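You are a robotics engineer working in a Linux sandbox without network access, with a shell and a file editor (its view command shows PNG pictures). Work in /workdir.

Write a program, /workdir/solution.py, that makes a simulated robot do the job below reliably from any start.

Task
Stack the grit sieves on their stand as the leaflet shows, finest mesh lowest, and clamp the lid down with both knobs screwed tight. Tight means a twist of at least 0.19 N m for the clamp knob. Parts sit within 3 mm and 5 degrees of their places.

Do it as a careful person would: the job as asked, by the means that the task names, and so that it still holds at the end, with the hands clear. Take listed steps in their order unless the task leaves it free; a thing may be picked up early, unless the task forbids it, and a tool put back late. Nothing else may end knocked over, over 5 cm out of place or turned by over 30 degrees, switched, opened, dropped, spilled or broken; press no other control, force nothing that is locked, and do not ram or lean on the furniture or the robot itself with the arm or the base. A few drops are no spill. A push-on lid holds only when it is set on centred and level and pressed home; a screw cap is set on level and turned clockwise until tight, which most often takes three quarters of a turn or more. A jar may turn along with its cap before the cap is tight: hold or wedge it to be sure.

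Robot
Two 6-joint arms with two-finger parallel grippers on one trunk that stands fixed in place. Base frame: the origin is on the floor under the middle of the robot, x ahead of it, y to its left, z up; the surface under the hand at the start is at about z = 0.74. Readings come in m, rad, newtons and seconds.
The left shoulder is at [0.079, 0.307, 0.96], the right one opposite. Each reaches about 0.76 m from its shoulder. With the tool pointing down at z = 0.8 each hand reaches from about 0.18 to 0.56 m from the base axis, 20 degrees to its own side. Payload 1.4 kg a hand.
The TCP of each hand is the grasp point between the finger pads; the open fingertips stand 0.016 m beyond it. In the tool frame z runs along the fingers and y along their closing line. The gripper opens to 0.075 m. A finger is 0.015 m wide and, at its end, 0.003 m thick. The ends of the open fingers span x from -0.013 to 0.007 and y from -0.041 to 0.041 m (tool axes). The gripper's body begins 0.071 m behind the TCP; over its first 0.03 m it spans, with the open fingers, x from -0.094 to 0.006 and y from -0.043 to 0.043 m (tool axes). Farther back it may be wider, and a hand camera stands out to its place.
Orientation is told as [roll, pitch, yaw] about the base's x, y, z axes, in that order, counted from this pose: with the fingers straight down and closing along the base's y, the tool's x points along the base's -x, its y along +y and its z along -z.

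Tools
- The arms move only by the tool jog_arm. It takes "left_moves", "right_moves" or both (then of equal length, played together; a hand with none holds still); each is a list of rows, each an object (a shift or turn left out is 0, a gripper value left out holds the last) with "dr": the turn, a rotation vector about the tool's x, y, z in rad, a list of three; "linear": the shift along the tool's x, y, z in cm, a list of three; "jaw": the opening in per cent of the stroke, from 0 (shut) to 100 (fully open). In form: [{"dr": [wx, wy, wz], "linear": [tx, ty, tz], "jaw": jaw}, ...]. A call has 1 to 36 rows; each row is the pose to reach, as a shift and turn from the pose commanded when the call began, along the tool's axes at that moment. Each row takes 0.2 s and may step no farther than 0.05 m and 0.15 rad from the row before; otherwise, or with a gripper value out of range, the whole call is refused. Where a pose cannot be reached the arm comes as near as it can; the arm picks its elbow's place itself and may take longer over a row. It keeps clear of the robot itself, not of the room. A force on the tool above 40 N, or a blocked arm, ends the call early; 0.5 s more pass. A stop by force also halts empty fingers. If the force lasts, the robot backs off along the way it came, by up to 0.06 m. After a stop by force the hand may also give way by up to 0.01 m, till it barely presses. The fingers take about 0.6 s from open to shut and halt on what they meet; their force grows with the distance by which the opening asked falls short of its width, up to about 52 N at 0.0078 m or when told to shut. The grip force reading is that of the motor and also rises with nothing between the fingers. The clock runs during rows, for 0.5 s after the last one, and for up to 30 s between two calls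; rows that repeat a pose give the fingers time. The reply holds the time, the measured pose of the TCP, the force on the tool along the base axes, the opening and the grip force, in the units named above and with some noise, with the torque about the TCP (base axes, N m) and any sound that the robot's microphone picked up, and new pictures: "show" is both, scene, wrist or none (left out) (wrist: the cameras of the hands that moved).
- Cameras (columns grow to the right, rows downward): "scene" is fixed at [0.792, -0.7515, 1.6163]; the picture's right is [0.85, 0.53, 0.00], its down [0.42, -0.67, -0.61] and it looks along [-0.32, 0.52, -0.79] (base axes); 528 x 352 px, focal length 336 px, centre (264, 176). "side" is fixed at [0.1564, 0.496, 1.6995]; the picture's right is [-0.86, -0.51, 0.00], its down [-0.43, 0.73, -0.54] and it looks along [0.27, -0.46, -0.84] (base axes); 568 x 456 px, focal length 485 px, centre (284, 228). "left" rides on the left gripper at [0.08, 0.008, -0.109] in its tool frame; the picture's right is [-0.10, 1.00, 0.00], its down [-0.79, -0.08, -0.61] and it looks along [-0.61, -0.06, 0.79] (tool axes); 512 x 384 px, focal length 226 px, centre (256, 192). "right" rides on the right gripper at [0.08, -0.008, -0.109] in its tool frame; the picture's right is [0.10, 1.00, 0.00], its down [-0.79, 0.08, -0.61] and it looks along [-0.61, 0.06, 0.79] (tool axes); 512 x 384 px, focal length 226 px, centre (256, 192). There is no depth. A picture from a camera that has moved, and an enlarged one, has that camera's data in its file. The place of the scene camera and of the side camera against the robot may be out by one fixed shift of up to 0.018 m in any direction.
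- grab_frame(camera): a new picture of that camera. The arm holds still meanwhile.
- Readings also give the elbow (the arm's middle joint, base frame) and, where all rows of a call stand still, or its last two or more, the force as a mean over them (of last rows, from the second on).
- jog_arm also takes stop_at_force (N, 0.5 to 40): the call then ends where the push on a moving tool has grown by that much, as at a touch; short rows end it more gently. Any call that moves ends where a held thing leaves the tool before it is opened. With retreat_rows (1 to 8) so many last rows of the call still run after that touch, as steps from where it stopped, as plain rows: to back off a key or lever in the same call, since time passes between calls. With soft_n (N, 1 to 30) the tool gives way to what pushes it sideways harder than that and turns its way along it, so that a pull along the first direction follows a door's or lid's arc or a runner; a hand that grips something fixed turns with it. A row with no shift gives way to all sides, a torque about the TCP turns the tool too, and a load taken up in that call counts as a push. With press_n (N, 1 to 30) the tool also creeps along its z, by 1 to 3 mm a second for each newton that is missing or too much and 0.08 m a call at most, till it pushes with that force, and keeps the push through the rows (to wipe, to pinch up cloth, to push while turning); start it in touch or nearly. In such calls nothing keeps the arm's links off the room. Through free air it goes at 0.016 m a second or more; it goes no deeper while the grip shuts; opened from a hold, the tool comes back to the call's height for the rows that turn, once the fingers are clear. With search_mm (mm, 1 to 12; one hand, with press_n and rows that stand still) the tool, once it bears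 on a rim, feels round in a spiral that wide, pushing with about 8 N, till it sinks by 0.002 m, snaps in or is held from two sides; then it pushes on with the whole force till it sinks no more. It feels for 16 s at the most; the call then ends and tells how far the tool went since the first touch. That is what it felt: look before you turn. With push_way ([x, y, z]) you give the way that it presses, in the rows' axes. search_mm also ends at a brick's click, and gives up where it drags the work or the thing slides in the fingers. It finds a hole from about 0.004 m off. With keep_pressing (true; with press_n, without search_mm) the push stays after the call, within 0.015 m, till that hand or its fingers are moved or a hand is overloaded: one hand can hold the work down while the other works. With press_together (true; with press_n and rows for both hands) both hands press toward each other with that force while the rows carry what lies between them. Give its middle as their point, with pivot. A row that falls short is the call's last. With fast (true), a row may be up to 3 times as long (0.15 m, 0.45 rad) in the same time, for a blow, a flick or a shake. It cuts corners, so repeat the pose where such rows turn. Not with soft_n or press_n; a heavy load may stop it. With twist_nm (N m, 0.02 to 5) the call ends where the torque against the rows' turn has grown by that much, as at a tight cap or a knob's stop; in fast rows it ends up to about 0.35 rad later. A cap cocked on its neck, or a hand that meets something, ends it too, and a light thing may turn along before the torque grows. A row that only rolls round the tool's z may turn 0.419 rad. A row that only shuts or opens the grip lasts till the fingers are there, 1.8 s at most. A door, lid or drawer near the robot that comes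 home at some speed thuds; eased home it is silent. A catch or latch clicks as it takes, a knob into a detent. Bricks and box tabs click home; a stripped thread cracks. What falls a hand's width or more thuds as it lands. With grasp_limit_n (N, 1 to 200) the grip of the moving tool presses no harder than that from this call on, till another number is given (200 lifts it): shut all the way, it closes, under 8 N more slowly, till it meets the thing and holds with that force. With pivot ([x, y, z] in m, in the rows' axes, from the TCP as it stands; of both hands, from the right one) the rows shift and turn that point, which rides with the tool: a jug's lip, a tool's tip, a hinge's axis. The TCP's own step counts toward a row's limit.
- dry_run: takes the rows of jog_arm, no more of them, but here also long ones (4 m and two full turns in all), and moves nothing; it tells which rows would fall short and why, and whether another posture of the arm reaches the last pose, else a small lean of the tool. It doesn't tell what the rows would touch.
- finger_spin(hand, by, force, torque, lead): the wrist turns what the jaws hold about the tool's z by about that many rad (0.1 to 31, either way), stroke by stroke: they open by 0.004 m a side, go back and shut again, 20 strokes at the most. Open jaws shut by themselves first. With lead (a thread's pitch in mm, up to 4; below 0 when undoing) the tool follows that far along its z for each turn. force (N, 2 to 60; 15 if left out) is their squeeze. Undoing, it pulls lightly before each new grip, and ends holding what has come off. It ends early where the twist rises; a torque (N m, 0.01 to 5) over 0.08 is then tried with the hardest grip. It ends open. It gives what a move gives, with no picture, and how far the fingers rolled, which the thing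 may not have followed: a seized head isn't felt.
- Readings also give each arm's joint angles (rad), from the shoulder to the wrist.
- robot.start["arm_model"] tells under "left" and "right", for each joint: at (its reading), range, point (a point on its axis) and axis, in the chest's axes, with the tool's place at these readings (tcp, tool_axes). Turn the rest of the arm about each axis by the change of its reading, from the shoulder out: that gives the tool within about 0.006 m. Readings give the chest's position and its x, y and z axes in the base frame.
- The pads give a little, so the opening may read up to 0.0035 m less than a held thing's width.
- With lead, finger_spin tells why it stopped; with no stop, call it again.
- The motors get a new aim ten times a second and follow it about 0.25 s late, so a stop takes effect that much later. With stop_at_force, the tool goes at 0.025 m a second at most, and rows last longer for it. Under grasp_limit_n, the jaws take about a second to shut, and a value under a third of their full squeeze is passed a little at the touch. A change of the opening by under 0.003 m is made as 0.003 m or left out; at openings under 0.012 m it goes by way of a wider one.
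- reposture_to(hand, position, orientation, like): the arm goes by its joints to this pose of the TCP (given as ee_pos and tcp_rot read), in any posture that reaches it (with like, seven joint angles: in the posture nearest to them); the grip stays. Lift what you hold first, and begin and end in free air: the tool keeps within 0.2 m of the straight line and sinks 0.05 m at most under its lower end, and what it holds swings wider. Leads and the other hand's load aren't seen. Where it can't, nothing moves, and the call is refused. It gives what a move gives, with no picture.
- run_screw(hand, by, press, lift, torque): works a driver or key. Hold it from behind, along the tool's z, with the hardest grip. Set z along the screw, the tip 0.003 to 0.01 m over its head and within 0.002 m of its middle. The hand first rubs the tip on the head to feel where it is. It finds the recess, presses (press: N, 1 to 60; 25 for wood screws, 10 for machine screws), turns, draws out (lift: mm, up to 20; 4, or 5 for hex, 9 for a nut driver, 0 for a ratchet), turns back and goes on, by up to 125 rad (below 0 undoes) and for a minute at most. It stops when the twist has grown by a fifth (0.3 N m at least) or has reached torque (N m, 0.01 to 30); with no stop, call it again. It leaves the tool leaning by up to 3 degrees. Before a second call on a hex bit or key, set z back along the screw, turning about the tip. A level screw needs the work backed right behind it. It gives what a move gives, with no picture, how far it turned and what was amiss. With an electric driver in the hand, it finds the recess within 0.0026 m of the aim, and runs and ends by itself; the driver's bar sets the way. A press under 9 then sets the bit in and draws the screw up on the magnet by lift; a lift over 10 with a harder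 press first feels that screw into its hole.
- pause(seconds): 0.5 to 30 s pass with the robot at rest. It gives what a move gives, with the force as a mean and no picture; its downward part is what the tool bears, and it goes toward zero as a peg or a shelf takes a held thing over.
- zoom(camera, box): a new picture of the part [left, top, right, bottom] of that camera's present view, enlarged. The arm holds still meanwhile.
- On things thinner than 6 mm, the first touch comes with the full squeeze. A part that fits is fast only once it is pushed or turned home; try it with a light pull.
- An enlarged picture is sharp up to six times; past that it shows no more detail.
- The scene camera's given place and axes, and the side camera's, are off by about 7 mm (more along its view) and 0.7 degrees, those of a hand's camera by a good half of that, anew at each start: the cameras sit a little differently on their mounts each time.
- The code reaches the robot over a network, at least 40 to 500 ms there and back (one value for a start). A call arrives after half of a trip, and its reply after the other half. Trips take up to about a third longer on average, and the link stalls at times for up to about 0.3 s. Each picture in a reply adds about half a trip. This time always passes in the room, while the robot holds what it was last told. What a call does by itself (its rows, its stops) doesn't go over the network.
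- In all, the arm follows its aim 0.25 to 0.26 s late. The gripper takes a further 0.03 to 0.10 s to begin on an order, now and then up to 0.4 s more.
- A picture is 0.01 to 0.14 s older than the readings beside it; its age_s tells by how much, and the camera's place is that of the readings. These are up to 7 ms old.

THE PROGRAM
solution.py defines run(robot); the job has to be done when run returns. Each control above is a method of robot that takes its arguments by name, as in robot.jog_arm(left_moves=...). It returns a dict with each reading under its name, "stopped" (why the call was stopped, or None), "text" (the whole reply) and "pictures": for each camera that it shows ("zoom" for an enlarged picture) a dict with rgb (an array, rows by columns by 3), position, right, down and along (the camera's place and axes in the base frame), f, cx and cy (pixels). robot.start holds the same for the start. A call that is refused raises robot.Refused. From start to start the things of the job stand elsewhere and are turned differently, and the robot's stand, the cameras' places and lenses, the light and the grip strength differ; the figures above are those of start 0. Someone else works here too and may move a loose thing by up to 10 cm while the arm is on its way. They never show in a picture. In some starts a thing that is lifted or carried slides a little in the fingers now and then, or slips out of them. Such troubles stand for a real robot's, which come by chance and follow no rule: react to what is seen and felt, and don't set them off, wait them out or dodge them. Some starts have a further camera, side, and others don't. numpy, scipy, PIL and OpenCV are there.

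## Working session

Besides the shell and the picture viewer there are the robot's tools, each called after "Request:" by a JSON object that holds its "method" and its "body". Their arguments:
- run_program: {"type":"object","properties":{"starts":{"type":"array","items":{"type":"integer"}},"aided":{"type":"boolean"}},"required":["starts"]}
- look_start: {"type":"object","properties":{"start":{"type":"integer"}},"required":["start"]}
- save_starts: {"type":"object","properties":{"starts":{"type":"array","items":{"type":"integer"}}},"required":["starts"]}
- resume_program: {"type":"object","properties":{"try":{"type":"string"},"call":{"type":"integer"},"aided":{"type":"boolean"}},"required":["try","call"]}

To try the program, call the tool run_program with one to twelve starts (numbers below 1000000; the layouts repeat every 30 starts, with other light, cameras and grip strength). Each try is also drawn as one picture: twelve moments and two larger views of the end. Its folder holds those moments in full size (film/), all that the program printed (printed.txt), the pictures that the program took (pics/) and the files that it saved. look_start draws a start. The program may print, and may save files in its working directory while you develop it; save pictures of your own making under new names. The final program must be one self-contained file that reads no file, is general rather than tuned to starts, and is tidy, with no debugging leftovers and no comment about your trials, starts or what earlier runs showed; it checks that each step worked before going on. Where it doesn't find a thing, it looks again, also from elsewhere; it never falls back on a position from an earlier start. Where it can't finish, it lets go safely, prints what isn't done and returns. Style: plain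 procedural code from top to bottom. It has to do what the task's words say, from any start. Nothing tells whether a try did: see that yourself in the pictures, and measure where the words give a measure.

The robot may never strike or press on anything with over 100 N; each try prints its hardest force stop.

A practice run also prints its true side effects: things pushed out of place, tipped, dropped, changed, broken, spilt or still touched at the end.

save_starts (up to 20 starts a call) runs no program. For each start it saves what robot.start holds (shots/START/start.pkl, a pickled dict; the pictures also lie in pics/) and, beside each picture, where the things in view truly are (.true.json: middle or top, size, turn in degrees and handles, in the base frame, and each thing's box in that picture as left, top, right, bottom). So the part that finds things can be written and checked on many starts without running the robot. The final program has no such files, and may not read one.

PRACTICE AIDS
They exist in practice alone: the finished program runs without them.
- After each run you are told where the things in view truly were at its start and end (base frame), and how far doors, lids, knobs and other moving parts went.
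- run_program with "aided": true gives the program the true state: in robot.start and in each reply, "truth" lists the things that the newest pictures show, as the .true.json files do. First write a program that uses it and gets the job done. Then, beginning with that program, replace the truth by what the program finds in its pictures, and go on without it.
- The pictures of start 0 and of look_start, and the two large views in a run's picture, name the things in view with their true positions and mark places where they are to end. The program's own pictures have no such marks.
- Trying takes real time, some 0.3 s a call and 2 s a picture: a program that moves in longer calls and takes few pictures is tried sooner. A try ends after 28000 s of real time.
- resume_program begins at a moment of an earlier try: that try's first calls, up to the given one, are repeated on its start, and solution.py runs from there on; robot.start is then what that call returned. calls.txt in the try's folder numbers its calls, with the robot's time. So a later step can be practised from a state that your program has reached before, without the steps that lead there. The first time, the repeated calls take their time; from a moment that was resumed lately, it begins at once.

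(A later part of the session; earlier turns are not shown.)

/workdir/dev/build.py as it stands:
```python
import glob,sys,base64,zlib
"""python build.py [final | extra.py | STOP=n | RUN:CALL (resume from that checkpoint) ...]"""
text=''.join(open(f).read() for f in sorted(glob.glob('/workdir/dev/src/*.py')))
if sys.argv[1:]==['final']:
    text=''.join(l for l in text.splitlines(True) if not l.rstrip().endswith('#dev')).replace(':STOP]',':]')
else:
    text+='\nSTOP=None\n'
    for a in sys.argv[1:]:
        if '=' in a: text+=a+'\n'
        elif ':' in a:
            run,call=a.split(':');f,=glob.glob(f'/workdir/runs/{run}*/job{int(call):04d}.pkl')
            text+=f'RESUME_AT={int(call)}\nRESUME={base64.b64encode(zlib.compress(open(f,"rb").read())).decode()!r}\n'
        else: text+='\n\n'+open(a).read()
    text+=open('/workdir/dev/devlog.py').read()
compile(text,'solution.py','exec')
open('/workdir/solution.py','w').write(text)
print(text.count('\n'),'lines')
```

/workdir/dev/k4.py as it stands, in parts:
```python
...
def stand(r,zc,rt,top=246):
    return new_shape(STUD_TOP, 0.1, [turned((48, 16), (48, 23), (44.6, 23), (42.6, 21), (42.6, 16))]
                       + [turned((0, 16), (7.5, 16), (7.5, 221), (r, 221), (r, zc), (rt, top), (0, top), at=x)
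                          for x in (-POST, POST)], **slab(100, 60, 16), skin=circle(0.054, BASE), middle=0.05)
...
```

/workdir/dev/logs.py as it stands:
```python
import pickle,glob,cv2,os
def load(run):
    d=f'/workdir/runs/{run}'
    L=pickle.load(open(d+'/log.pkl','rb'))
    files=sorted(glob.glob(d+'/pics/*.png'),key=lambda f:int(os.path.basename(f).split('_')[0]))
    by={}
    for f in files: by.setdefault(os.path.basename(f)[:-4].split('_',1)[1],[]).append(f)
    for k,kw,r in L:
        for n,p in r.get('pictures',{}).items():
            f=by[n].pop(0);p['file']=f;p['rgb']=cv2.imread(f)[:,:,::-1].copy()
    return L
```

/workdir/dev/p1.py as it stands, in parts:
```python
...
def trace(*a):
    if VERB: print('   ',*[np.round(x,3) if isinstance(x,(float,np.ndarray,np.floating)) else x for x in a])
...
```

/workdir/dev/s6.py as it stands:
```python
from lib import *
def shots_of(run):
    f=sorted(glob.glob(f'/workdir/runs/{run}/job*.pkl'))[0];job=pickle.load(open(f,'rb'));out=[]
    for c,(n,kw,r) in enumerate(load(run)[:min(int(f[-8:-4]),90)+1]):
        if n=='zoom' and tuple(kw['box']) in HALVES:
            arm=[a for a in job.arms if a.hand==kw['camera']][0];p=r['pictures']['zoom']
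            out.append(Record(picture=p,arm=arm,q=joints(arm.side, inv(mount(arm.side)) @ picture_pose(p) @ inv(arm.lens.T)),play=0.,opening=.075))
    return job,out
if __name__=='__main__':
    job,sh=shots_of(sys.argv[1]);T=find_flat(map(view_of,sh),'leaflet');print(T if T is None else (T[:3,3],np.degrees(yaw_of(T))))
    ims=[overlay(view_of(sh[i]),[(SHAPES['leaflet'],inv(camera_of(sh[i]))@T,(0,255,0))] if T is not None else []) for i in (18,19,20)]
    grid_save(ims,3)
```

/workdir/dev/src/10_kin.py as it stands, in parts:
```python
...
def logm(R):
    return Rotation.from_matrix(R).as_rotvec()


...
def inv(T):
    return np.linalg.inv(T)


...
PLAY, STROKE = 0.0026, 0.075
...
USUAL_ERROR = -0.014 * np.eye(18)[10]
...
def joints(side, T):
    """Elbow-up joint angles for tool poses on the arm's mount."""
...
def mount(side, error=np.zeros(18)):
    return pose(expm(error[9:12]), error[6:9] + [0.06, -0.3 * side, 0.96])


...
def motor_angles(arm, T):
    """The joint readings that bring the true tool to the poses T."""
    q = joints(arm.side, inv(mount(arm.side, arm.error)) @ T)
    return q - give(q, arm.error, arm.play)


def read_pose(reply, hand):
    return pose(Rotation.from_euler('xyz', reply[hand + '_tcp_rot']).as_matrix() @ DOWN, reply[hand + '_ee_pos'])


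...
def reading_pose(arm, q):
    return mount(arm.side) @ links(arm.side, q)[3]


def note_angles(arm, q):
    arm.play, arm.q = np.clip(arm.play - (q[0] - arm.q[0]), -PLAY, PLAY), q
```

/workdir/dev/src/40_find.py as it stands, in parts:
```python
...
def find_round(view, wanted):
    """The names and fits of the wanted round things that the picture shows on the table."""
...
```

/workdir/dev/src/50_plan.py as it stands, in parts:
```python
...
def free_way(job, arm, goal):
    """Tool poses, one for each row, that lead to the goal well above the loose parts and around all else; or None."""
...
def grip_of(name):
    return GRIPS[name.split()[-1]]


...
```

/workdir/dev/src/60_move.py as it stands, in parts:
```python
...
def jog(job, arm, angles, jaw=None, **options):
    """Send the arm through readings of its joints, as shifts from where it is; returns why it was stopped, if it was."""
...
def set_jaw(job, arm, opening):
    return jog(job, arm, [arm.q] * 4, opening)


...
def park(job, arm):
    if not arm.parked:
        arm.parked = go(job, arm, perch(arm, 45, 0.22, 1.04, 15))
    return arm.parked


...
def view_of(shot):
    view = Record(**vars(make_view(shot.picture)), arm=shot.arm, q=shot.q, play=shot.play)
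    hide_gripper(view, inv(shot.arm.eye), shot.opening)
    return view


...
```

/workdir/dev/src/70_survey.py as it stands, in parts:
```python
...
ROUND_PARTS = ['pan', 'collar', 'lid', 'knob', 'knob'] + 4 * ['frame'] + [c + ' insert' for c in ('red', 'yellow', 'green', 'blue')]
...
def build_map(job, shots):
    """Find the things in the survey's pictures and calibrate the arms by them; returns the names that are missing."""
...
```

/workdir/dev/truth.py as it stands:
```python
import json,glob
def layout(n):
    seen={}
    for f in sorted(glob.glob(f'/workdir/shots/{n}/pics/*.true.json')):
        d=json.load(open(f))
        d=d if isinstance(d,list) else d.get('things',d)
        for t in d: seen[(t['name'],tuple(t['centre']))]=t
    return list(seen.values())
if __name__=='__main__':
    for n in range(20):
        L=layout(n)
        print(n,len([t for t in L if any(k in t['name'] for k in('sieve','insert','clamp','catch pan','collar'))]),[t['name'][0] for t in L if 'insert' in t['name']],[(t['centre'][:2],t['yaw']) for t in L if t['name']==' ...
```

```bash
cd /workdir/dev && export OMP_NUM_THREADS=1 && cat > s8.py <<'E'
from s6 import *
import lib
lib.trace=lambda *a,**k:None
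for d in sorted(glob.glob('/workdir/runs/02[012]*'))[int(sys.argv[1])::2]:
    run=d.split('/')[-1]
    if not os.path.exists(d+'/log.pkl'): continue
    job,sh=shots_of(run);sh=sh[:28];old=job.things
    for a in job.arms: a.error=USUAL_ERROR
    for s in sh: s.found=find_round(view_of(s),sorted(set(ROUND_PARTS)))
    missing=build_map(job,sh)
    err=max(min(np.linalg.norm((t.T-o.T)[:2,3]) for t in job.things if t.name==o.name) for o in old if o.name not in missing+['leaflet'])
    print(run[9:],missing,'%d'%(1000*err),'min',min((sum(s.spot is t for s in job.sightings),t.name[:3]) for t in job.things),'stray',sum(s.spot is None for s in job.sightings),flush=True)
E
(python s8.py 0 > /tmp/a.txt & python s8.py 1 > /tmp/b.txt; wait; cat /tmp/a.txt /tmp/b.txt | sort -n | paste - - -)
```

```text
0 [] 1 min (3, 'kno') stray 2	2 [] 0 min (2, 'lid') stray 2	5 [] 2 min (2, 'col') stray 1
7 [] 1 min (1, 'col') stray 0	8 [] 2 min (2, 'fra') stray 1	9 [] 1 min (4, 'col') stray 1
11 ['collar'] 2 min (1, 'col') stray 4	12 [] 1 min (2, 'col') stray 0	15 [] 1 min (4, 'col') stray 2
16 [] 1 min (3, 'col') stray 4	18 [] 1 min (3, 'fra') stray 0	31 [] 0 min (2, 'lid') stray 2
33 [] 1 min (3, 'col') stray 1	34 [] 1 min (2, 'gre') stray 1	36 [] 1 min (3, 'col') stray 2
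40 [] 1 min (2, 'fra') stray 2	42 [] 1 min (3, 'col') stray 2	43 [] 1 min (3, 'pan') stray 2
44 [] 1 min (2, 'gre') stray 0	45 [] 1 min (4, 'fra') stray 0	47 [] 2 min (2, 'col') stray 2
48 [] 2 min (3, 'fra') stray 0	49 [] 1 min (2, 'col') stray 3	61 [] 2 min (2, 'lid') stray 0
63 [] 521 min (3, 'col') stray 2	66 [] 83 min (2, 'col') stray 2	70 ['frame'] 449 min (1, 'fra') stray 3
73 [] 101 min (3, 'blu') stray 1	79 [] 208 min (1, 'yel') stray 1	
```

```bash
cd /workdir/dev && export OMP_NUM_THREADS=1 && (python p1.py "range(0,20,2)" > /tmp/a.txt & python p1.py "range(1,20,2)" > /tmp/b.txt; wait; cat /tmp/a.txt /tmp/b.txt | sort -n | sed 's/pa:.*li:/li:/')
```

```text
 0 li:R40 ba:R40 kn:R30 kn:R20 | moves 14 rows 718 worst 0.50 t 6
 1 li:R20 ba:R20 kn:R15 kn:R40 | moves 14 rows 466 worst 0.80 t 4
 2 li:R45 ba:NONE kn:R25 kn:R20 | moves 13 rows 508 worst 0.46 t 8
 3 li:R45 ba:R40 kn:R30L45 kn:R35 | moves 16 rows 665 worst 0.36 t 6
 4 li:R50 ba:R15 kn:R30 kn:R40 | moves 15 rows 570 worst 0.77 t 6
 5 li:R40 ba:L20 kn:R35 kn:R15L25 | moves 15 rows 678 worst 0.85 t 6
 6 li:L25 ba:L40 kn:L35 kn:R35 | moves 14 rows 671 worst 0.77 t 5
 7 li:R35 ba:R45 kn:R45 kn:R30 | moves 14 rows 635 worst 0.53 t 6
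 8 li:L45 ba:R40 kn:R20L25 kn:R40 | moves 15 rows 650 worst 0.46 t 6
 9 li:R45 ba:L45 kn:L20 kn:R40 | moves 14 rows 619 worst 0.41 t 6
10 li:R50 ba:L35 kn:L40 kn:L15 | moves 14 rows 565 worst 0.77 t 5
11 li:R45 ba:L45 kn:L20 kn:R40 | moves 14 rows 715 worst 0.73 t 9
12 li:R50 ba:R45 kn:L30 kn:L40 | moves 14 rows 499 worst 0.48 t 4
13 li:R45 ba:L45 kn:L45 kn:R40 | moves 14 rows 697 worst 0.32 t 6
14 li:R40 ba:R30 kn:R40 kn:R15 | moves 14 rows 579 worst 0.74 t 4
15 li:R45 ba:R40L75 kn:L45 kn:R45 | moves 15 rows 739 worst 0.42 t 8
16 li:R45 ba:L45 kn:L40 kn:L40 | moves 14 rows 562 worst 0.25 t 7
17 li:R50 ba:R45 kn:L25 kn:R40 | moves 14 rows 590 worst 0.48 t 4
18 li:R45 ba:L40R65 kn:R0L40 kn:R40 | moves 16 rows 840 worst 0.54 t 11
19 li:R20 ba:R15 kn:R15 kn:R30 | moves 15 rows 604 worst 0.83 t 6
```

```bash
cd /workdir/dev && cat > x8.py <<'E'
_travel = travel; _RNG = []
def travel(job, arm, goal, jaw=None):
    if not _RNG and job.things: _RNG.append(np.random.default_rng(int(1e6 * job.stand.T[0, 3])))
    if not arm.part or _RNG[0].random() > 0.18 or not all(park(job, o) for o in job.arms if o is not arm):
        return _travel(job, arm, goal, jaw)
    way = free_way(job, arm, goal)
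    if way is None: return False
    k = _RNG[0].integers(len(way)); q = motor_angles(arm, way[:k + 2]); k0 = max(0, len(q) - 36)
    if k0 and jog(job, arm, q[:k0]): return False
    trace('INJECT', arm.part.name, k, len(way))
    rows = [{'dr': logm(s[:3, :3]).tolist(), 'linear': (100 * s[:3, 3]).tolist(), **({'jaw': 100 * (grip_of(arm.part.name).width + 0.008) / STROKE} if i + k0 >= k else {})}
            for i, s in enumerate(inv(reading_pose(arm, arm.q)) @ reading_pose(arm, q[k0:]))]
    r = job.robot.jog_arm(**{arm.hand + '_moves': rows})
    note_angles(arm, joints(arm.side, inv(mount(arm.side)) @ read_pose(r, arm.hand)))
    set_jaw(job, arm, 0)
    return False
E
python build.py x8.py
```

```text
1735 lines
```

Request:
{"method": "run_program", "body": {"starts": [90,92,95,97,98,99,101,106,105,109,91,108], "aided": true}}

```text
start 90: the program ran to its end; ended at 128 s after 61 calls; force stops 0; side effects: none; picture: runs/023_start90/film.png
truly, at the start (base frame, m): sieve stand middle [0.46, -0.093, 0.863], turned -88.0 degrees; catch pan middle [0.406, 0.072, 0.757], turned -90.0 degrees; sieve frame middle [0.612, -0.028, 0.758], turned -87.0 degrees; red mesh insert middle [0.544, -0.282, 0.752], turned 84.0 degrees; sieve frame middle [0.613, 0.168, 0.758], turned 44.0 degrees; yellow mesh insert middle [0.353, -0.45, 0.752], turned 171.0 degrees; sieve frame middle [0.602, 0.314, 0.758], turned -63.0 degrees; green mesh insert middle [0.418, -0.265, 0.752], turned -100.0 degrees; sieve frame middle [0.396, 0.216, 0.758], turned 94.0 degrees; blue mesh insert middle [0.485, -0.412, 0.752], turned -91.0 degrees; filling collar middle [0.435, 0.42, 0.762], turned -5.0 degrees; sieve lid middle [0.6, -0.593, 0.755], turned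 14.0 degrees; clamp bar middle [0.312, -0.134, 0.746], turned 83.0 degrees; clamp knob middle [0.301, -0.288, 0.747], turned 163.0 degrees; clamp knob middle [0.461, -0.519, 0.747], turned 54.0 degrees; small blue echeveria middle [0.386, 0.771, 0.77], turned -90.0 degrees
truly, at the end (base frame, m): sieve stand middle [0.46, -0.093, 0.863], turned -88.0 degrees; catch pan middle [0.365, 0.009, 0.766], turned -88.0 degrees; sieve frame middle [0.612, -0.028, 0.758], turned -87.0 degrees; red mesh insert middle [0.544, -0.282, 0.752], turned 84.0 degrees; sieve frame middle [0.613, 0.168, 0.758], turned 44.0 degrees; yellow mesh insert middle [0.353, -0.45, 0.752], turned 171.0 degrees; sieve frame middle [0.602, 0.314, 0.758], turned -63.0 degrees; green mesh insert middle [0.418, -0.265, 0.752], turned -100.0 degrees; sieve frame middle [0.396, 0.216, 0.758], turned 94.0 degrees; blue mesh insert middle [0.485, -0.412, 0.752], turned -91.0 degrees; filling collar middle [0.435, 0.42, 0.762], turned -5.0 degrees; sieve lid middle [0.6, -0.593, 0.755], turned 14.0 degrees; clamp bar middle [0.312, -0.134, 0.746], turned 83.0 degrees; clamp knob middle [0.301, -0.288, 0.747], turned 163.0 degrees; clamp knob middle [0.461, -0.519, 0.747], turned 54.0 degrees; leaflet middle [0.79, -0.184, 0.873], turned -86.0 degrees
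Traceback (most recent call last):
  File "solution.py", line 1723, in run
    try: _run(Spy(robot))
         ~~~~^^^^^^^^^^^^
  File "solution.py", line 1655, in run
    trouble = assemble(job)
  File "solution.py", line 1644, in assemble
    if not bring(job, thing, job.stand if name in ('pan', 'bar', 'knob') else rings[-1], x, z):
           ~~~~~^^^^^^^^^^^^^^^^^^^^^^^^^^^^^^^^^^^^^^^^^^^^^^^^^^^^^^^^^^^^^^^^^^^^^^^^^^^^^^
  File "solution.py", line 1507, in bring
    if thing.seated or thing.lost and not search(job, thing, arm, goal):
                                          ~~~~~~^^^^^^^^^^^^^^^^^^^^^^^
  File "solution.py", line 1235, in search
    places, fallen = [last] + [goal[:3, 3]] * (np.linalg.norm(goal[:2, 3] - last[:2]) < 0.06), []
                              ~~~~~~~~~~~~~~^~~~~~~~~~~~~~~~~~~~~~~~~~~~~~~~~~~~~~~~~~~~~~~~~
TypeError: can't multiply sequence by non-int of type 'numpy.bool'

start 92: the program ran to its end; ended at 209 s after 121 calls; force stops 0; side effects: none; picture: runs/023_start92/film.png
truly, at the start (base frame, m): sieve stand middle [0.496, -0.2, 0.863], turned -90.0 degrees; catch pan middle [0.334, -0.02, 0.757], turned -22.0 degrees; sieve frame middle [0.344, -0.192, 0.758], turned 44.0 degrees; red mesh insert middle [0.546, -0.416, 0.752], turned -68.0 degrees; sieve frame middle [0.497, 0.058, 0.758], turned -150.0 degrees; yellow mesh insert middle [0.411, -0.541, 0.752], turned -8.0 degrees; sieve frame middle [0.702, 0.251, 0.758], turned 146.0 degrees; green mesh insert middle [0.419, -0.418, 0.752], turned 102.0 degrees; sieve frame middle [0.358, 0.099, 0.758], turned 5.0 degrees; blue mesh insert middle [0.618, -0.535, 0.752], turned 121.0 degrees; filling collar middle [0.429, 0.215, 0.762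], turned 14.0 degrees; sieve lid middle [0.554, -0.69, 0.755], turned 116.0 degrees; clamp bar middle [0.651, -0.216, 0.746], turned 100.0 degrees; clamp knob middle [0.3, -0.413, 0.747], turned 75.0 degrees; clamp knob middle [0.524, -0.542, 0.747], turned 38.0 degrees
truly, at the end (base frame, m): sieve stand middle [0.496, -0.2, 0.863], turned -90.0 degrees; catch pan middle [0.495, -0.2, 0.773], turned -32.0 degrees; sieve frame middle [0.496, -0.2, 0.8], turned 53.0 degrees; red mesh insert middle [0.495, -0.2, 0.802], turned -54.0 degrees; sieve frame middle [0.434, -0.008, 0.758], turned -155.0 degrees; yellow mesh insert middle [0.411, -0.541, 0.752], turned -8.0 degrees; sieve frame middle [0.702, 0.251, 0.758], turned 146.0 degrees; green mesh insert middle [0.419, -0.418, 0.752], turned 102.0 degrees; sieve frame middle [0.358, 0.099, 0.758], turned 5.0 degrees; blue mesh insert middle [0.618, -0.535, 0.752], turned 121.0 degrees; filling collar middle [0.429, 0.215, 0.762], turned 14.0 degrees; sieve lid middle [0.554, -0.69, 0.755], turned 116.0 degrees; clamp bar middle [0.651, -0.216, 0.746], turned 100.0 degrees; clamp knob middle [0.3, -0.413, 0.747], turned 75.0 degrees; clamp knob middle [0.524, -0.542, 0.747], turned 38.0 degrees; small blue echeveria middle [0.386, 0.671, 0.77], turned -90.0 degrees
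Traceback (most recent call last):
  File "solution.py", line 1723, in run
    try: _run(Spy(robot))
         ~~~~^^^^^^^^^^^^
  File "solution.py", line 1655, in run
    trouble = assemble(job)
  File "solution.py", line 1644, in assemble
    if not bring(job, thing, job.stand if name in ('pan', 'bar', 'knob') else rings[-1], x, z):
           ~~~~~^^^^^^^^^^^^^^^^^^^^^^^^^^^^^^^^^^^^^^^^^^^^^^^^^^^^^^^^^^^^^^^^^^^^^^^^^^^^^^
  File "solution.py", line 1507, in bring
    if thing.seated or thing.lost and not search(job, thing, arm, goal):
                                          ~~~~~~^^^^^^^^^^^^^^^^^^^^^^^
  File "solution.py", line 1235, in search
    places, fallen = [last] + [goal[:3, 3]] * (np.linalg.norm(goal[:2, 3] - last[:2]) < 0.06), []
                              ~~~~~~~~~~~~~~^~~~~~~~~~~~~~~~~~~~~~~~~~~~~~~~~~~~~~~~~~~~~~~~~
TypeError: can't multiply sequence by non-int of type 'numpy.bool'

start 95: the program ran to its end; ended at 84 s after 48 calls; force stops 0; side effects: none; picture: runs/023_start95/film.png
truly, at the start (base frame, m): sieve stand middle [0.406, 0.14, 0.863], turned 4.0 degrees; catch pan middle [0.264, 0.269, 0.757], turned 95.0 degrees; sieve frame middle [0.404, 0.435, 0.758], turned 30.0 degrees; red mesh insert middle [0.53, -0.08, 0.752], turned -6.0 degrees; sieve frame middle [0.571, 0.408, 0.758], turned -9.0 degrees; yellow mesh insert middle [0.288, -0.171, 0.752], turned 73.0 degrees; sieve frame middle [0.485, 0.568, 0.758], turned 91.0 degrees; green mesh insert middle [0.568, 0.064, 0.752], turned 5.0 degrees; sieve frame middle [0.271, 0.431, 0.758], turned 176.0 degrees; blue mesh insert middle [0.403, -0.112, 0.752], turned 7.0 degrees; filling collar middle [0.366, 0.572, 0.762], turned 50.0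 degrees; sieve lid middle [0.445, -0.287, 0.755], turned -33.0 degrees; clamp bar middle [0.238, 0.109, 0.746], turned 88.0 degrees; clamp knob middle [0.56, -0.417, 0.747], turned -168.0 degrees; clamp knob middle [0.531, -0.188, 0.747], turned 154.0 degrees
truly, at the end (base frame, m): sieve stand middle [0.406, 0.14, 0.863], turned 4.0 degrees; catch pan middle [0.264, 0.269, 0.757], turned 95.0 degrees; sieve frame middle [0.404, 0.435, 0.758], turned 30.0 degrees; red mesh insert middle [0.53, -0.08, 0.752], turned -6.0 degrees; sieve frame middle [0.571, 0.408, 0.758], turned -9.0 degrees; yellow mesh insert middle [0.288, -0.171, 0.752], turned 73.0 degrees; sieve frame middle [0.485, 0.568, 0.758], turned 91.0 degrees; green mesh insert middle [0.568, 0.064, 0.752], turned 5.0 degrees; sieve frame middle [0.271, 0.431, 0.758], turned 176.0 degrees; blue mesh insert middle [0.403, -0.112, 0.752], turned 7.0 degrees; filling collar middle [0.366, 0.572, 0.762], turned 50.0 degrees; sieve lid middle [0.445, -0.287, 0.755], turned -33.0 degrees; clamp bar middle [0.238, 0.109, 0.746], turned 88.0 degrees; clamp knob middle [0.56, -0.417, 0.747], turned -168.0 degrees; clamp knob middle [0.531, -0.188, 0.747], turned 154.0 degrees
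Traceback (most recent call last):
  File "solution.py", line 1723, in run
    try: _run(Spy(robot))
         ~~~~^^^^^^^^^^^^
  File "solution.py", line 1655, in run
    trouble = assemble(job)
  File "solution.py", line 1637, in assemble
    missing = not job.things and survey(job)
                                 ~~~~~~^^^^^
  File "solution.py", line 1166, in survey
    if travel(job, arm, perch(arm, *lookout)) and (arm.eye is not arm.lens.T or find_eye(job, arm)):
       ~~~~~~^^^^^^^^^^^^^^^^^^^^^^^^^^^^^^^^
  File "solution.py", line 1667, in travel
    if not _RNG and job.things: _RNG.append(np.random.default_rng(int(1e6 * job.stand.T[0, 3])))
                                                                            ^^^^^^^^^
AttributeError: 'types.SimpleNamespace' object has no attribute 'stand'. Did you mean: 'stack'?

start 97: the program ran to its end; ended at 123 s after 60 calls; force stops 0; side effects: none; picture: runs/023_start97/film.png
truly, at the start (base frame, m): sieve stand middle [0.459, 0.057, 0.863], turned -92.0 degrees; catch pan middle [0.289, 0.209, 0.757], turned 109.0 degrees; sieve frame middle [0.546, 0.231, 0.758], turned -10.0 degrees; red mesh insert middle [0.32, 0.046, 0.752], turned -78.0 degrees; sieve frame middle [0.611, 0.367, 0.758], turned 40.0 degrees; yellow mesh insert middle [0.281, -0.29, 0.752], turned -20.0 degrees; sieve frame middle [0.49, 0.517, 0.758], turned -128.0 degrees; green mesh insert middle [0.295, -0.126, 0.752], turned 70.0 degrees; sieve frame middle [0.433, 0.366, 0.758], turned -115.0 degrees; blue mesh insert middle [0.546, -0.24, 0.752], turned -112.0 degrees; filling collar middle [0.282, 0.436, 0.762], turned 47.0 degrees; sieve lid middle [0.532, -0.364, 0.755], turned 162.0 degrees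; clamp bar middle [0.485, -0.122, 0.746], turned -156.0 degrees; clamp knob middle [0.449, -0.246, 0.747], turned 28.0 degrees; clamp knob middle [0.376, -0.46, 0.747], turned 131.0 degrees
truly, at the end (base frame, m): sieve stand middle [0.459, 0.057, 0.863], turned -92.0 degrees; catch pan middle [0.322, 0.18, 0.757], turned 110.0 degrees; sieve frame middle [0.546, 0.231, 0.758], turned -10.0 degrees; red mesh insert middle [0.32, 0.046, 0.752], turned -78.0 degrees; sieve frame middle [0.611, 0.367, 0.758], turned 40.0 degrees; yellow mesh insert middle [0.281, -0.29, 0.752], turned -20.0 degrees; sieve frame middle [0.49, 0.517, 0.758], turned -128.0 degrees; green mesh insert middle [0.295, -0.126, 0.752], turned 70.0 degrees; sieve frame middle [0.433, 0.366, 0.758], turned -115.0 degrees; blue mesh insert middle [0.546, -0.24, 0.752], turned -112.0 degrees; filling collar middle [0.282, 0.436, 0.762], turned 47.0 degrees; sieve lid middle [0.532, -0.364, 0.755], turned 162.0 degrees; clamp bar middle [0.485, -0.122, 0.746], turned -156.0 degrees; clamp knob middle [0.449, -0.246, 0.747], turned 28.0 degrees; clamp knob middle [0.376, -0.46, 0.747], turned 131.0 degrees; leaflet middle [0.726, 0.027, 0.873], turned -89.0 degrees
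Traceback (most recent call last):
  File "solution.py", line 1723, in run
    try: _run(Spy(robot))
         ~~~~^^^^^^^^^^^^
  File "solution.py", line 1655, in run
    trouble = assemble(job)
  File "solution.py", line 1644, in assemble
    if not bring(job, thing, job.stand if name in ('pan', 'bar', 'knob') else rings[-1], x, z):
           ~~~~~^^^^^^^^^^^^^^^^^^^^^^^^^^^^^^^^^^^^^^^^^^^^^^^^^^^^^^^^^^^^^^^^^^^^^^^^^^^^^^
  File "solution.py", line 1507, in bring
    if thing.seated or thing.lost and not search(job, thing, arm, goal):
                                          ~~~~~~^^^^^^^^^^^^^^^^^^^^^^^
  File "solution.py", line 1235, in search
    places, fallen = [last] + [goal[:3, 3]] * (np.linalg.norm(goal[:2, 3] - last[:2]) < 0.06), []
                              ~~~~~~~~~~~~~~^~~~~~~~~~~~~~~~~~~~~~~~~~~~~~~~~~~~~~~~~~~~~~~~~
TypeError: can't multiply sequence by non-int of type 'numpy.bool'

start 98: the program ran to its end; ended at 222 s after 133 calls; force stops 0; side effects: none; picture: runs/023_start98/film.png
truly, at the start (base frame, m): sieve stand middle [0.486, 0.125, 0.863], turned -115.0 degrees; catch pan middle [0.379, 0.33, 0.757], turned -82.0 degrees; sieve frame middle [0.529, 0.31, 0.758], turned 79.0 degrees; red mesh insert middle [0.267, -0.054, 0.752], turned 34.0 degrees; sieve frame middle [0.437, 0.452, 0.758], turned -82.0 degrees; yellow mesh insert middle [0.3, -0.235, 0.752], turned -87.0 degrees; sieve frame middle [0.317, 0.516, 0.758], turned -177.0 degrees; green mesh insert middle [0.402, -0.071, 0.752], turned 152.0 degrees; sieve frame middle [0.236, 0.385, 0.758], turned -62.0 degrees; blue mesh insert middle [0.303, -0.357, 0.752], turned -71.0 degrees; filling collar middle [0.404, 0.647, 0.762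], turned -94.0 degrees; sieve lid middle [0.53, -0.12, 0.755], turned -162.0 degrees; clamp bar middle [0.296, 0.14, 0.746], turned -86.0 degrees; clamp knob middle [0.578, -0.259, 0.747], turned -52.0 degrees; clamp knob middle [0.421, -0.268, 0.747], turned -166.0 degrees
truly, at the end (base frame, m): sieve stand middle [0.486, 0.125, 0.863], turned -115.0 degrees; catch pan middle [0.486, 0.125, 0.773], turned -96.0 degrees; sieve frame middle [0.486, 0.126, 0.8], turned 89.0 degrees; red mesh insert middle [0.485, 0.126, 0.802], turned 71.0 degrees; sieve frame middle [0.466, 0.31, 0.758], turned -85.0 degrees; yellow mesh insert middle [0.3, -0.235, 0.752], turned -87.0 degrees; sieve frame middle [0.317, 0.516, 0.758], turned -177.0 degrees; green mesh insert middle [0.402, -0.071, 0.752], turned 152.0 degrees; sieve frame middle [0.236, 0.385, 0.758], turned -62.0 degrees; blue mesh insert middle [0.303, -0.357, 0.752], turned -71.0 degrees; filling collar middle [0.404, 0.647, 0.762], turned -94.0 degrees; sieve lid middle [0.53, -0.12, 0.755], turned -162.0 degrees; clamp bar middle [0.296, 0.14, 0.746], turned -86.0 degrees; clamp knob middle [0.578, -0.259, 0.747], turned -52.0 degrees; clamp knob middle [0.421, -0.268, 0.747], turned -166.0 degrees; leaflet middle [0.699, 0.096, 0.873], turned -90.0 degrees
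Traceback (most recent call last):
  File "solution.py", line 1723, in run
    try: _run(Spy(robot))
         ~~~~^^^^^^^^^^^^
  File "solution.py", line 1655, in run
    trouble = assemble(job)
  File "solution.py", line 1644, in assemble
    if not bring(job, thing, job.stand if name in ('pan', 'bar', 'knob') else rings[-1], x, z):
           ~~~~~^^^^^^^^^^^^^^^^^^^^^^^^^^^^^^^^^^^^^^^^^^^^^^^^^^^^^^^^^^^^^^^^^^^^^^^^^^^^^^
  File "solution.py", line 1507, in bring
    if thing.seated or thing.lost and not search(job, thing, arm, goal):
                                          ~~~~~~^^^^^^^^^^^^^^^^^^^^^^^
  File "solution.py", line 1235, in search
    places, fallen = [last] + [goal[:3, 3]] * (np.linalg.norm(goal[:2, 3] - last[:2]) < 0.06), []
                              ~~~~~~~~~~~~~~^~~~~~~~~~~~~~~~~~~~~~~~~~~~~~~~~~~~~~~~~~~~~~~~~
TypeError: can't multiply sequence by non-int of type 'numpy.bool'

start 99: the program ran to its end; ended at 576 s after 327 calls; force stops 0; side effects: none; picture: runs/023_start99/film.png
truly, at the start (base frame, m): sieve stand middle [0.468, 0.135, 0.863], turned -88.0 degrees; catch pan middle [0.31, 0.234, 0.757], turned -108.0 degrees; sieve frame middle [0.283, 0.071, 0.758], turned -79.0 degrees; red mesh insert middle [0.604, 0.049, 0.752], turned -15.0 degrees; sieve frame middle [0.485, 0.358, 0.758], turned -142.0 degrees; yellow mesh insert middle [0.352, -0.219, 0.752], turned -177.0 degrees; sieve frame middle [0.606, 0.538, 0.758], turned 119.0 degrees; green mesh insert middle [0.302, -0.103, 0.752], turned 139.0 degrees; sieve frame middle [0.341, 0.371, 0.758], turned -24.0 degrees; blue mesh insert middle [0.367, -0.369, 0.752], turned -124.0 degrees; filling collar middle [0.387, 0.498,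 0.762], turned 110.0 degrees; sieve lid middle [0.522, -0.341, 0.755], turned 165.0 degrees; clamp bar middle [0.545, -0.103, 0.746], turned -154.0 degrees; clamp knob middle [0.445, -0.011, 0.747], turned 98.0 degrees; clamp knob middle [0.607, -0.242, 0.747], turned -32.0 degrees
truly, at the end (base frame, m): sieve stand middle [0.468, 0.135, 0.863], turned -88.0 degrees; catch pan middle [0.468, 0.136, 0.773], turned -119.0 degrees; sieve frame middle [0.468, 0.135, 0.8], turned -90.0 degrees; red mesh insert middle [0.468, 0.136, 0.802], turned -23.0 degrees; sieve frame middle [0.468, 0.135, 0.828], turned 155.0 degrees; yellow mesh insert middle [0.468, 0.135, 0.83], turned -126.0 degrees; sieve frame middle [0.467, 0.134, 0.884], turned 64.0 degrees; green mesh insert middle [0.467, 0.135, 0.858], turned -176.0 degrees; sieve frame middle [0.467, 0.135, 0.856], turned -97.0 degrees; blue mesh insert middle [0.467, 0.134, 0.886], turned -86.0 degrees; filling collar middle [0.467, 0.133, 0.916], turned 37.0 degrees; sieve lid middle [0.467, 0.135, 0.945], turned -143.0 degrees; clamp bar middle [0.49, 0.044, 0.762], turned -122.0 degrees; clamp knob middle [0.52, -0.029, 0.747], turned 53.0 degrees; clamp knob middle [0.607, -0.242, 0.747], turned -32.0 degrees; leaflet middle [0.798, 0.183, 0.873], turned -100.0 degrees
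Traceback (most recent call last):
  File "solution.py", line 1723, in run
    try: _run(Spy(robot))
         ~~~~^^^^^^^^^^^^
  File "solution.py", line 1655, in run
    trouble = assemble(job)
  File "solution.py", line 1644, in assemble
    if not bring(job, thing, job.stand if name in ('pan', 'bar', 'knob') else rings[-1], x, z):
           ~~~~~^^^^^^^^^^^^^^^^^^^^^^^^^^^^^^^^^^^^^^^^^^^^^^^^^^^^^^^^^^^^^^^^^^^^^^^^^^^^^^
  File "solution.py", line 1507, in bring
    if thing.seated or thing.lost and not search(job, thing, arm, goal):
                                          ~~~~~~^^^^^^^^^^^^^^^^^^^^^^^
  File "solution.py", line 1235, in search
    places, fallen = [last] + [goal[:3, 3]] * (np.linalg.norm(goal[:2, 3] - last[:2]) < 0.06), []
                              ~~~~~~~~~~~~~~^~~~~~~~~~~~~~~~~~~~~~~~~~~~~~~~~~~~~~~~~~~~~~~~~
TypeError: can't multiply sequence by non-int of type 'numpy.bool'

start 101: the program ran to its end; ended at 93 s after 48 calls; force stops 0; side effects: none; picture: runs/023_start101/film.png
truly, at the start (base frame, m): sieve stand middle [0.488, 0.104, 0.863], turned -87.0 degrees; catch pan middle [0.301, -0.007, 0.757], turned 103.0 degrees; sieve frame middle [0.447, 0.289, 0.758], turned -115.0 degrees; red mesh insert middle [0.613, -0.091, 0.752], turned 58.0 degrees; sieve frame middle [0.58, 0.414, 0.758], turned 73.0 degrees; yellow mesh insert middle [0.621, 0.077, 0.752], turned -106.0 degrees; sieve frame middle [0.363, 0.421, 0.758], turned -86.0 degrees; green mesh insert middle [0.314, 0.17, 0.752], turned -172.0 degrees; sieve frame middle [0.322, 0.282, 0.758], turned 174.0 degrees; blue mesh insert middle [0.348, -0.394, 0.752], turned 155.0 degrees; filling collar middle [0.348, 0.544, 0.762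], turned -136.0 degrees; sieve lid middle [0.594, -0.322, 0.755], turned 86.0 degrees; clamp bar middle [0.386, 0.1, 0.746], turned -90.0 degrees; clamp knob middle [0.524, -0.209, 0.747], turned -71.0 degrees; clamp knob middle [0.356, -0.141, 0.747], turned 124.0 degrees
truly, at the end (base frame, m): sieve stand middle [0.488, 0.104, 0.863], turned -87.0 degrees; catch pan middle [0.301, -0.007, 0.757], turned 103.0 degrees; sieve frame middle [0.447, 0.289, 0.758], turned -115.0 degrees; red mesh insert middle [0.613, -0.091, 0.752], turned 58.0 degrees; sieve frame middle [0.58, 0.414, 0.758], turned 73.0 degrees; yellow mesh insert middle [0.621, 0.077, 0.752], turned -106.0 degrees; sieve frame middle [0.363, 0.421, 0.758], turned -86.0 degrees; green mesh insert middle [0.314, 0.17, 0.752], turned -172.0 degrees; sieve frame middle [0.322, 0.282, 0.758], turned 174.0 degrees; blue mesh insert middle [0.348, -0.394, 0.752], turned 155.0 degrees; filling collar middle [0.348, 0.544, 0.762], turned -136.0 degrees; sieve lid middle [0.594, -0.322, 0.755], turned 86.0 degrees; clamp bar middle [0.386, 0.1, 0.746], turned -90.0 degrees; clamp knob middle [0.524, -0.209, 0.747], turned -71.0 degrees; clamp knob middle [0.356, -0.141, 0.747], turned 124.0 degrees
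Traceback (most recent call last):
  File "solution.py", line 1723, in run
    try: _run(Spy(robot))
         ~~~~^^^^^^^^^^^^
  File "solution.py", line 1655, in run
    trouble = assemble(job)
  File "solution.py", line 1637, in assemble
    missing = not job.things and survey(job)
                                 ~~~~~~^^^^^
  File "solution.py", line 1166, in survey
    if travel(job, arm, perch(arm, *lookout)) and (arm.eye is not arm.lens.T or find_eye(job, arm)):
       ~~~~~~^^^^^^^^^^^^^^^^^^^^^^^^^^^^^^^^
  File "solution.py", line 1667, in travel
    if not _RNG and job.things: _RNG.append(np.random.default_rng(int(1e6 * job.stand.T[0, 3])))
                                                                            ^^^^^^^^^
AttributeError: 'types.SimpleNamespace' object has no attribute 'stand'. Did you mean: 'stack'?

start 106: the program ran to its end; ended at 332 s after 190 calls; force stops 0; side effects: none; picture: runs/023_start106/film.png
truly, at the start (base frame, m): sieve stand middle [0.496, 0.1, 0.863], turned -90.0 degrees; catch pan middle [0.35, 0.262, 0.757], turned 52.0 degrees; sieve frame middle [0.491, 0.283, 0.758], turned -87.0 degrees; red mesh insert middle [0.541, -0.093, 0.752], turned -146.0 degrees; sieve frame middle [0.626, 0.365, 0.758], turned -82.0 degrees; yellow mesh insert middle [0.35, 0.1, 0.752], turned 134.0 degrees; sieve frame middle [0.614, 0.523, 0.758], turned -49.0 degrees; green mesh insert middle [0.35, -0.149, 0.752], turned -147.0 degrees; sieve frame middle [0.389, 0.421, 0.758], turned 110.0 degrees; blue mesh insert middle [0.525, -0.256, 0.752], turned 140.0 degrees; filling collar middle [0.458, 0.579, 0.762], turned 41.0 degrees; sieve lid middle [0.352, -0.341, 0.755], turned 138.0 degrees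; clamp bar middle [0.597, 0.144, 0.746], turned 88.0 degrees; clamp knob middle [0.433, -0.186, 0.747], turned 173.0 degrees; clamp knob middle [0.329, -0.244, 0.747], turned -175.0 degrees
truly, at the end (base frame, m): sieve stand middle [0.496, 0.1, 0.863], turned -90.0 degrees; catch pan middle [0.497, 0.099, 0.773], turned -5.0 degrees; sieve frame middle [0.496, 0.099, 0.8], turned -120.0 degrees; red mesh insert middle [0.496, 0.1, 0.802], turned -160.0 degrees; sieve frame middle [0.495, 0.1, 0.828], turned -153.0 degrees; yellow mesh insert middle [0.496, 0.099, 0.83], turned 156.0 degrees; sieve frame middle [0.614, 0.523, 0.758], turned -49.0 degrees; green mesh insert middle [0.35, -0.149, 0.752], turned -147.0 degrees; sieve frame middle [0.425, 0.332, 0.759], turned 87.0 degrees; blue mesh insert middle [0.525, -0.256, 0.752], turned 140.0 degrees; filling collar middle [0.458, 0.579, 0.762], turned 41.0 degrees; sieve lid middle [0.352, -0.341, 0.755], turned 138.0 degrees; clamp bar middle [0.597, 0.144, 0.746], turned 88.0 degrees; clamp knob middle [0.433, -0.186, 0.747], turned 173.0 degrees; clamp knob middle [0.329, -0.244, 0.747], turned -175.0 degrees
Traceback (most recent call last):
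  File "solution.py", line 1723, in run
    try: _run(Spy(robot))
         ~~~~^^^^^^^^^^^^
  File "solution.py", line 1655, in run
    trouble = assemble(job)
  File "solution.py", line 1644, in assemble
    if not bring(job, thing, job.stand if name in ('pan', 'bar', 'knob') else rings[-1], x, z):
           ~~~~~^^^^^^^^^^^^^^^^^^^^^^^^^^^^^^^^^^^^^^^^^^^^^^^^^^^^^^^^^^^^^^^^^^^^^^^^^^^^^^
  File "solution.py", line 1507, in bring
    if thing.seated or thing.lost and not search(job, thing, arm, goal):
                                          ~~~~~~^^^^^^^^^^^^^^^^^^^^^^^
  File "solution.py", line 1235, in search
    places, fallen = [last] + [goal[:3, 3]] * (np.linalg.norm(goal[:2, 3] - last[:2]) < 0.06), []
                              ~~~~~~~~~~~~~~^~~~~~~~~~~~~~~~~~~~~~~~~~~~~~~~~~~~~~~~~~~~~~~~~
TypeError: can't multiply sequence by non-int of type 'numpy.bool'

start 105: the program ran to its end; ended at 235 s after 140 calls; force stops 0; side effects: none; picture: runs/023_start105/film.png
truly, at the start (base frame, m): sieve stand middle [0.579, 0.002, 0.863], turned -87.0 degrees; catch pan middle [0.399, 0.209, 0.757], turned -91.0 degrees; sieve frame middle [0.533, 0.181, 0.758], turned -85.0 degrees; red mesh insert middle [0.565, -0.176, 0.752], turned -76.0 degrees; sieve frame middle [0.571, 0.326, 0.758], turned 73.0 degrees; yellow mesh insert middle [0.4, -0.379, 0.752], turned 104.0 degrees; sieve frame middle [0.49, 0.516, 0.758], turned 33.0 degrees; green mesh insert middle [0.399, -0.191, 0.752], turned -116.0 degrees; sieve frame middle [0.457, 0.039, 0.758], turned 180.0 degrees; blue mesh insert middle [0.524, -0.284, 0.752], turned -103.0 degrees; filling collar middle [0.391, 0.362, 0.762], turned -126.0 degrees; sieve lid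 middle [0.531, -0.41, 0.755], turned -34.0 degrees; clamp bar middle [0.341, -0.009, 0.746], turned -113.0 degrees; clamp knob middle [0.373, -0.303, 0.747], turned -89.0 degrees; clamp knob middle [0.305, -0.214, 0.747], turned 11.0 degrees
truly, at the end (base frame, m): 
Traceback (most recent call last):
  File "solution.py", line 1723, in run
    try: _run(Spy(robot))
         ~~~~^^^^^^^^^^^^
  File "solution.py", line 1655, in run
    trouble = assemble(job)
  File "solution.py", line 1644, in assemble
    if not bring(job, thing, job.stand if name in ('pan', 'bar', 'knob') else rings[-1], x, z):
           ~~~~~^^^^^^^^^^^^^^^^^^^^^^^^^^^^^^^^^^^^^^^^^^^^^^^^^^^^^^^^^^^^^^^^^^^^^^^^^^^^^^
  File "solution.py", line 1507, in bring
    if thing.seated or thing.lost and not search(job, thing, arm, goal):
                                          ~~~~~~^^^^^^^^^^^^^^^^^^^^^^^
  File "solution.py", line 1235, in search
    places, fallen = [last] + [goal[:3, 3]] * (np.linalg.norm(goal[:2, 3] - last[:2]) < 0.06), []
                              ~~~~~~~~~~~~~~^~~~~~~~~~~~~~~~~~~~~~~~~~~~~~~~~~~~~~~~~~~~~~~~~
TypeError: can't multiply sequence by non-int of type 'numpy.bool'

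start 109: the program ran to its end; ended at 391 s after 220 calls; force stops 0; side effects: none; picture: runs/023_start109/film.png
truly, at the start (base frame, m): sieve stand middle [0.459, -0.263, 0.863], turned -8.0 degrees; catch pan middle [0.317, 0.059, 0.757], turned 1.0 degrees; sieve frame middle [0.518, -0.109, 0.758], turned -98.0 degrees; red mesh insert middle [0.455, -0.451, 0.752], turned 33.0 degrees; sieve frame middle [0.461, 0.17, 0.758], turned 128.0 degrees; yellow mesh insert middle [0.212, -0.543, 0.752], turned -80.0 degrees; sieve frame middle [0.45, 0.304, 0.758], turned 88.0 degrees; green mesh insert middle [0.219, -0.36, 0.752], turned 13.0 degrees; sieve frame middle [0.204, 0.087, 0.758], turned 161.0 degrees; blue mesh insert middle [0.328, -0.453, 0.752], turned -80.0 degrees; filling collar middle [0.305, 0.296, 0.762], turned 117.0 degrees; sieve lid middle [0.42, -0.671, 0.755], turned -153.0 degrees; clamp bar middle [0.266, -0.206, 0.746], turned -65.0 degrees; clamp knob middle [0.272, -0.672, 0.747], turned -25.0 degrees; clamp knob middle [0.322, -0.616, 0.747], turned 121.0 degrees; small blue echeveria middle [0.286, 0.671, 0.77], turned -90.0 degrees
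truly, at the end (base frame, m): sieve stand middle [0.459, -0.263, 0.863], turned -8.0 degrees; catch pan middle [0.46, -0.263, 0.773], turned -41.0 degrees; sieve frame middle [0.46, -0.263, 0.8], turned -111.0 degrees; red mesh insert middle [0.46, -0.263, 0.802], turned 124.0 degrees; sieve frame middle [0.46, -0.263, 0.828], turned 102.0 degrees; yellow mesh insert middle [0.46, -0.264, 0.83], turned 26.0 degrees; sieve frame middle [0.589, -0.068, 0.758], turned -49.0 degrees; green mesh insert middle [0.461, -0.264, 0.858], turned 156.0 degrees; sieve frame middle [0.46, -0.264, 0.856], turned 90.0 degrees; blue mesh insert middle [0.328, -0.453, 0.752], turned -80.0 degrees; filling collar middle [0.305, 0.296, 0.762], turned 117.0 degrees; sieve lid middle [0.42, -0.671, 0.755], turned -153.0 degrees; clamp bar middle [0.266, -0.206, 0.746], turned -65.0 degrees; clamp knob middle [0.272, -0.672, 0.747], turned -25.0 degrees; clamp knob middle [0.322, -0.616, 0.747], turned 121.0 degrees; leaflet middle [0.712, -0.278, 0.873], turned -94.0 degrees
Traceback (most recent call last):
  File "solution.py", line 1723, in run
    try: _run(Spy(robot))
         ~~~~^^^^^^^^^^^^
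  File "solution.py", line 1655, in run
    trouble = assemble(job)
  File "solution.py", line 1644, in assemble
    if not bring(job, thing, job.stand if name in ('pan', 'bar', 'knob') else rings[-1], x, z):
           ~~~~~^^^^^^^^^^^^^^^^^^^^^^^^^^^^^^^^^^^^^^^^^^^^^^^^^^^^^^^^^^^^^^^^^^^^^^^^^^^^^^
  File "solution.py", line 1507, in bring
    if thing.seated or thing.lost and not search(job, thing, arm, goal):
                                          ~~~~~~^^^^^^^^^^^^^^^^^^^^^^^
  File "solution.py", line 1235, in search
    places, fallen = [last] + [goal[:3, 3]] * (np.linalg.norm(goal[:2, 3] - last[:2]) < 0.06), []
                              ~~~~~~~~~~~~~~^~~~~~~~~~~~~~~~~~~~~~~~~~~~~~~~~~~~~~~~~~~~~~~~~
TypeError: can't multiply sequence by non-int of type 'numpy.bool'

start 91: the program ran to its end; ended at 82 s after 48 calls; force stops 0; side effects: none; picture: runs/023_start91/film.png
truly, at the start (base frame, m): sieve stand middle [0.504, -0.221, 0.863], turned 9.0 degrees; catch pan middle [0.364, -0.056, 0.757], turned -74.0 degrees; sieve frame middle [0.52, -0.064, 0.758], turned -24.0 degrees; red mesh insert middle [0.451, -0.377, 0.752], turned 23.0 degrees; sieve frame middle [0.44, 0.071, 0.758], turned -103.0 degrees; yellow mesh insert middle [0.308, -0.578, 0.752], turned -81.0 degrees; sieve frame middle [0.468, 0.21, 0.758], turned 141.0 degrees; green mesh insert middle [0.276, -0.208, 0.752], turned 51.0 degrees; sieve frame middle [0.306, 0.072, 0.758], turned -78.0 degrees; blue mesh insert middle [0.498, -0.547, 0.752], turned -136.0 degrees; filling collar middle [0.297, 0.236, 0.762], turned 112.0 degrees; sieve lid middle [0.334, -0.76, 0.755], turned -156.0 degrees; clamp bar middle [0.259, -0.379, 0.746],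 turned 78.0 degrees; clamp knob middle [0.388, -0.632, 0.747], turned 25.0 degrees; clamp knob middle [0.395, -0.492, 0.747], turned -157.0 degrees; small blue echeveria middle [0.336, 0.621, 0.77], turned -90.0 degrees
truly, at the end (base frame, m): sieve stand middle [0.504, -0.221, 0.863], turned 9.0 degrees; catch pan middle [0.364, -0.056, 0.757], turned -74.0 degrees; sieve frame middle [0.52, -0.064, 0.758], turned -24.0 degrees; red mesh insert middle [0.451, -0.377, 0.752], turned 23.0 degrees; sieve frame middle [0.44, 0.071, 0.758], turned -103.0 degrees; yellow mesh insert middle [0.308, -0.578, 0.752], turned -81.0 degrees; sieve frame middle [0.468, 0.21, 0.758], turned 141.0 degrees; green mesh insert middle [0.276, -0.208, 0.752], turned 51.0 degrees; sieve frame middle [0.306, 0.072, 0.758], turned -78.0 degrees; blue mesh insert middle [0.498, -0.547, 0.752], turned -136.0 degrees; filling collar middle [0.297, 0.236, 0.762], turned 112.0 degrees; sieve lid middle [0.334, -0.76, 0.755], turned -156.0 degrees; clamp bar middle [0.259, -0.379, 0.746], turned 78.0 degrees; clamp knob middle [0.388, -0.632, 0.747], turned 25.0 degrees; clamp knob middle [0.395, -0.492, 0.747], turned -157.0 degrees; small blue echeveria middle [0.336, 0.621, 0.77], turned -90.0 degrees
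Traceback (most recent call last):
  File "solution.py", line 1723, in run
    try: _run(Spy(robot))
         ~~~~^^^^^^^^^^^^
  File "solution.py", line 1655, in run
    trouble = assemble(job)
  File "solution.py", line 1637, in assemble
    missing = not job.things and survey(job)
                                 ~~~~~~^^^^^
  File "solution.py", line 1166, in survey
    if travel(job, arm, perch(arm, *lookout)) and (arm.eye is not arm.lens.T or find_eye(job, arm)):
       ~~~~~~^^^^^^^^^^^^^^^^^^^^^^^^^^^^^^^^
  File "solution.py", line 1667, in travel
    if not _RNG and job.things: _RNG.append(np.random.default_rng(int(1e6 * job.stand.T[0, 3])))
                                                                            ^^^^^^^^^
AttributeError: 'types.SimpleNamespace' object has no attribute 'stand'. Did you mean: 'stack'?

start 108: the program ran to its end; ended at 240 s after 127 calls; force stops 0; side effects: none; picture: runs/023_start108/film.png
truly, at the start (base frame, m): sieve stand middle [0.557, 0.003, 0.863], turned -95.0 degrees; catch pan middle [0.374, 0.168, 0.757], turned 71.0 degrees; sieve frame middle [0.488, 0.187, 0.758], turned -88.0 degrees; red mesh insert middle [0.575, -0.167, 0.752], turned 162.0 degrees; sieve frame middle [0.5, 0.326, 0.758], turned -119.0 degrees; yellow mesh insert middle [0.457, -0.18, 0.752], turned 142.0 degrees; sieve frame middle [0.647, 0.399, 0.758], turned -164.0 degrees; green mesh insert middle [0.33, -0.179, 0.752], turned 15.0 degrees; sieve frame middle [0.3, 0.282, 0.758], turned -179.0 degrees; blue mesh insert middle [0.54, -0.291, 0.752], turned 89.0 degrees; filling collar middle [0.368, 0.446, 0.762], turned 91.0 degrees; sieve lid middle [0.505, -0.405, 0.755], turned 46.0 degrees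; clamp bar middle [0.374, -0.029, 0.746], turned -38.0 degrees; clamp knob middle [0.355, -0.431, 0.747], turned -145.0 degrees; clamp knob middle [0.372, -0.346, 0.747], turned 141.0 degrees
truly, at the end (base frame, m): sieve stand middle [0.557, 0.003, 0.863], turned -95.0 degrees; catch pan middle [0.557, 0.004, 0.773], turned 79.0 degrees; sieve frame middle [0.556, 0.004, 0.8], turned -135.0 degrees; red mesh insert middle [0.556, 0.005, 0.802], turned 147.0 degrees; sieve frame middle [0.438, 0.289, 0.758], turned -118.0 degrees; yellow mesh insert middle [0.457, -0.18, 0.752], turned 142.0 degrees; sieve frame middle [0.647, 0.399, 0.758], turned -164.0 degrees; green mesh insert middle [0.33, -0.179, 0.752], turned 15.0 degrees; sieve frame middle [0.3, 0.282, 0.758], turned -179.0 degrees; blue mesh insert middle [0.54, -0.291, 0.752], turned 89.0 degrees; filling collar middle [0.368, 0.446, 0.762], turned 91.0 degrees; sieve lid middle [0.505, -0.405, 0.755], turned 46.0 degrees; clamp bar middle [0.374, -0.029, 0.746], turned -38.0 degrees; clamp knob middle [0.355, -0.431, 0.747], turned -145.0 degrees; clamp knob middle [0.372, -0.346, 0.747], turned 141.0 degrees
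Traceback (most recent call last):
  File "solution.py", line 1723, in run
    try: _run(Spy(robot))
         ~~~~^^^^^^^^^^^^
  File "solution.py", line 1655, in run
    trouble = assemble(job)
  File "solution.py", line 1644, in assemble
    if not bring(job, thing, job.stand if name in ('pan', 'bar', 'knob') else rings[-1], x, z):
           ~~~~~^^^^^^^^^^^^^^^^^^^^^^^^^^^^^^^^^^^^^^^^^^^^^^^^^^^^^^^^^^^^^^^^^^^^^^^^^^^^^^
  File "solution.py", line 1507, in bring
    if thing.seated or thing.lost and not search(job, thing, arm, goal):
                                          ~~~~~~^^^^^^^^^^^^^^^^^^^^^^^
  File "solution.py", line 1235, in search
    places, fallen = [last] + [goal[:3, 3]] * (np.linalg.norm(goal[:2, 3] - last[:2]) < 0.06), []
                              ~~~~~~~~~~~~~~^~~~~~~~~~~~~~~~~~~~~~~~~~~~~~~~~~~~~~~~~~~~~~~~~
TypeError: can't multiply sequence by non-int of type 'numpy.bool'
```

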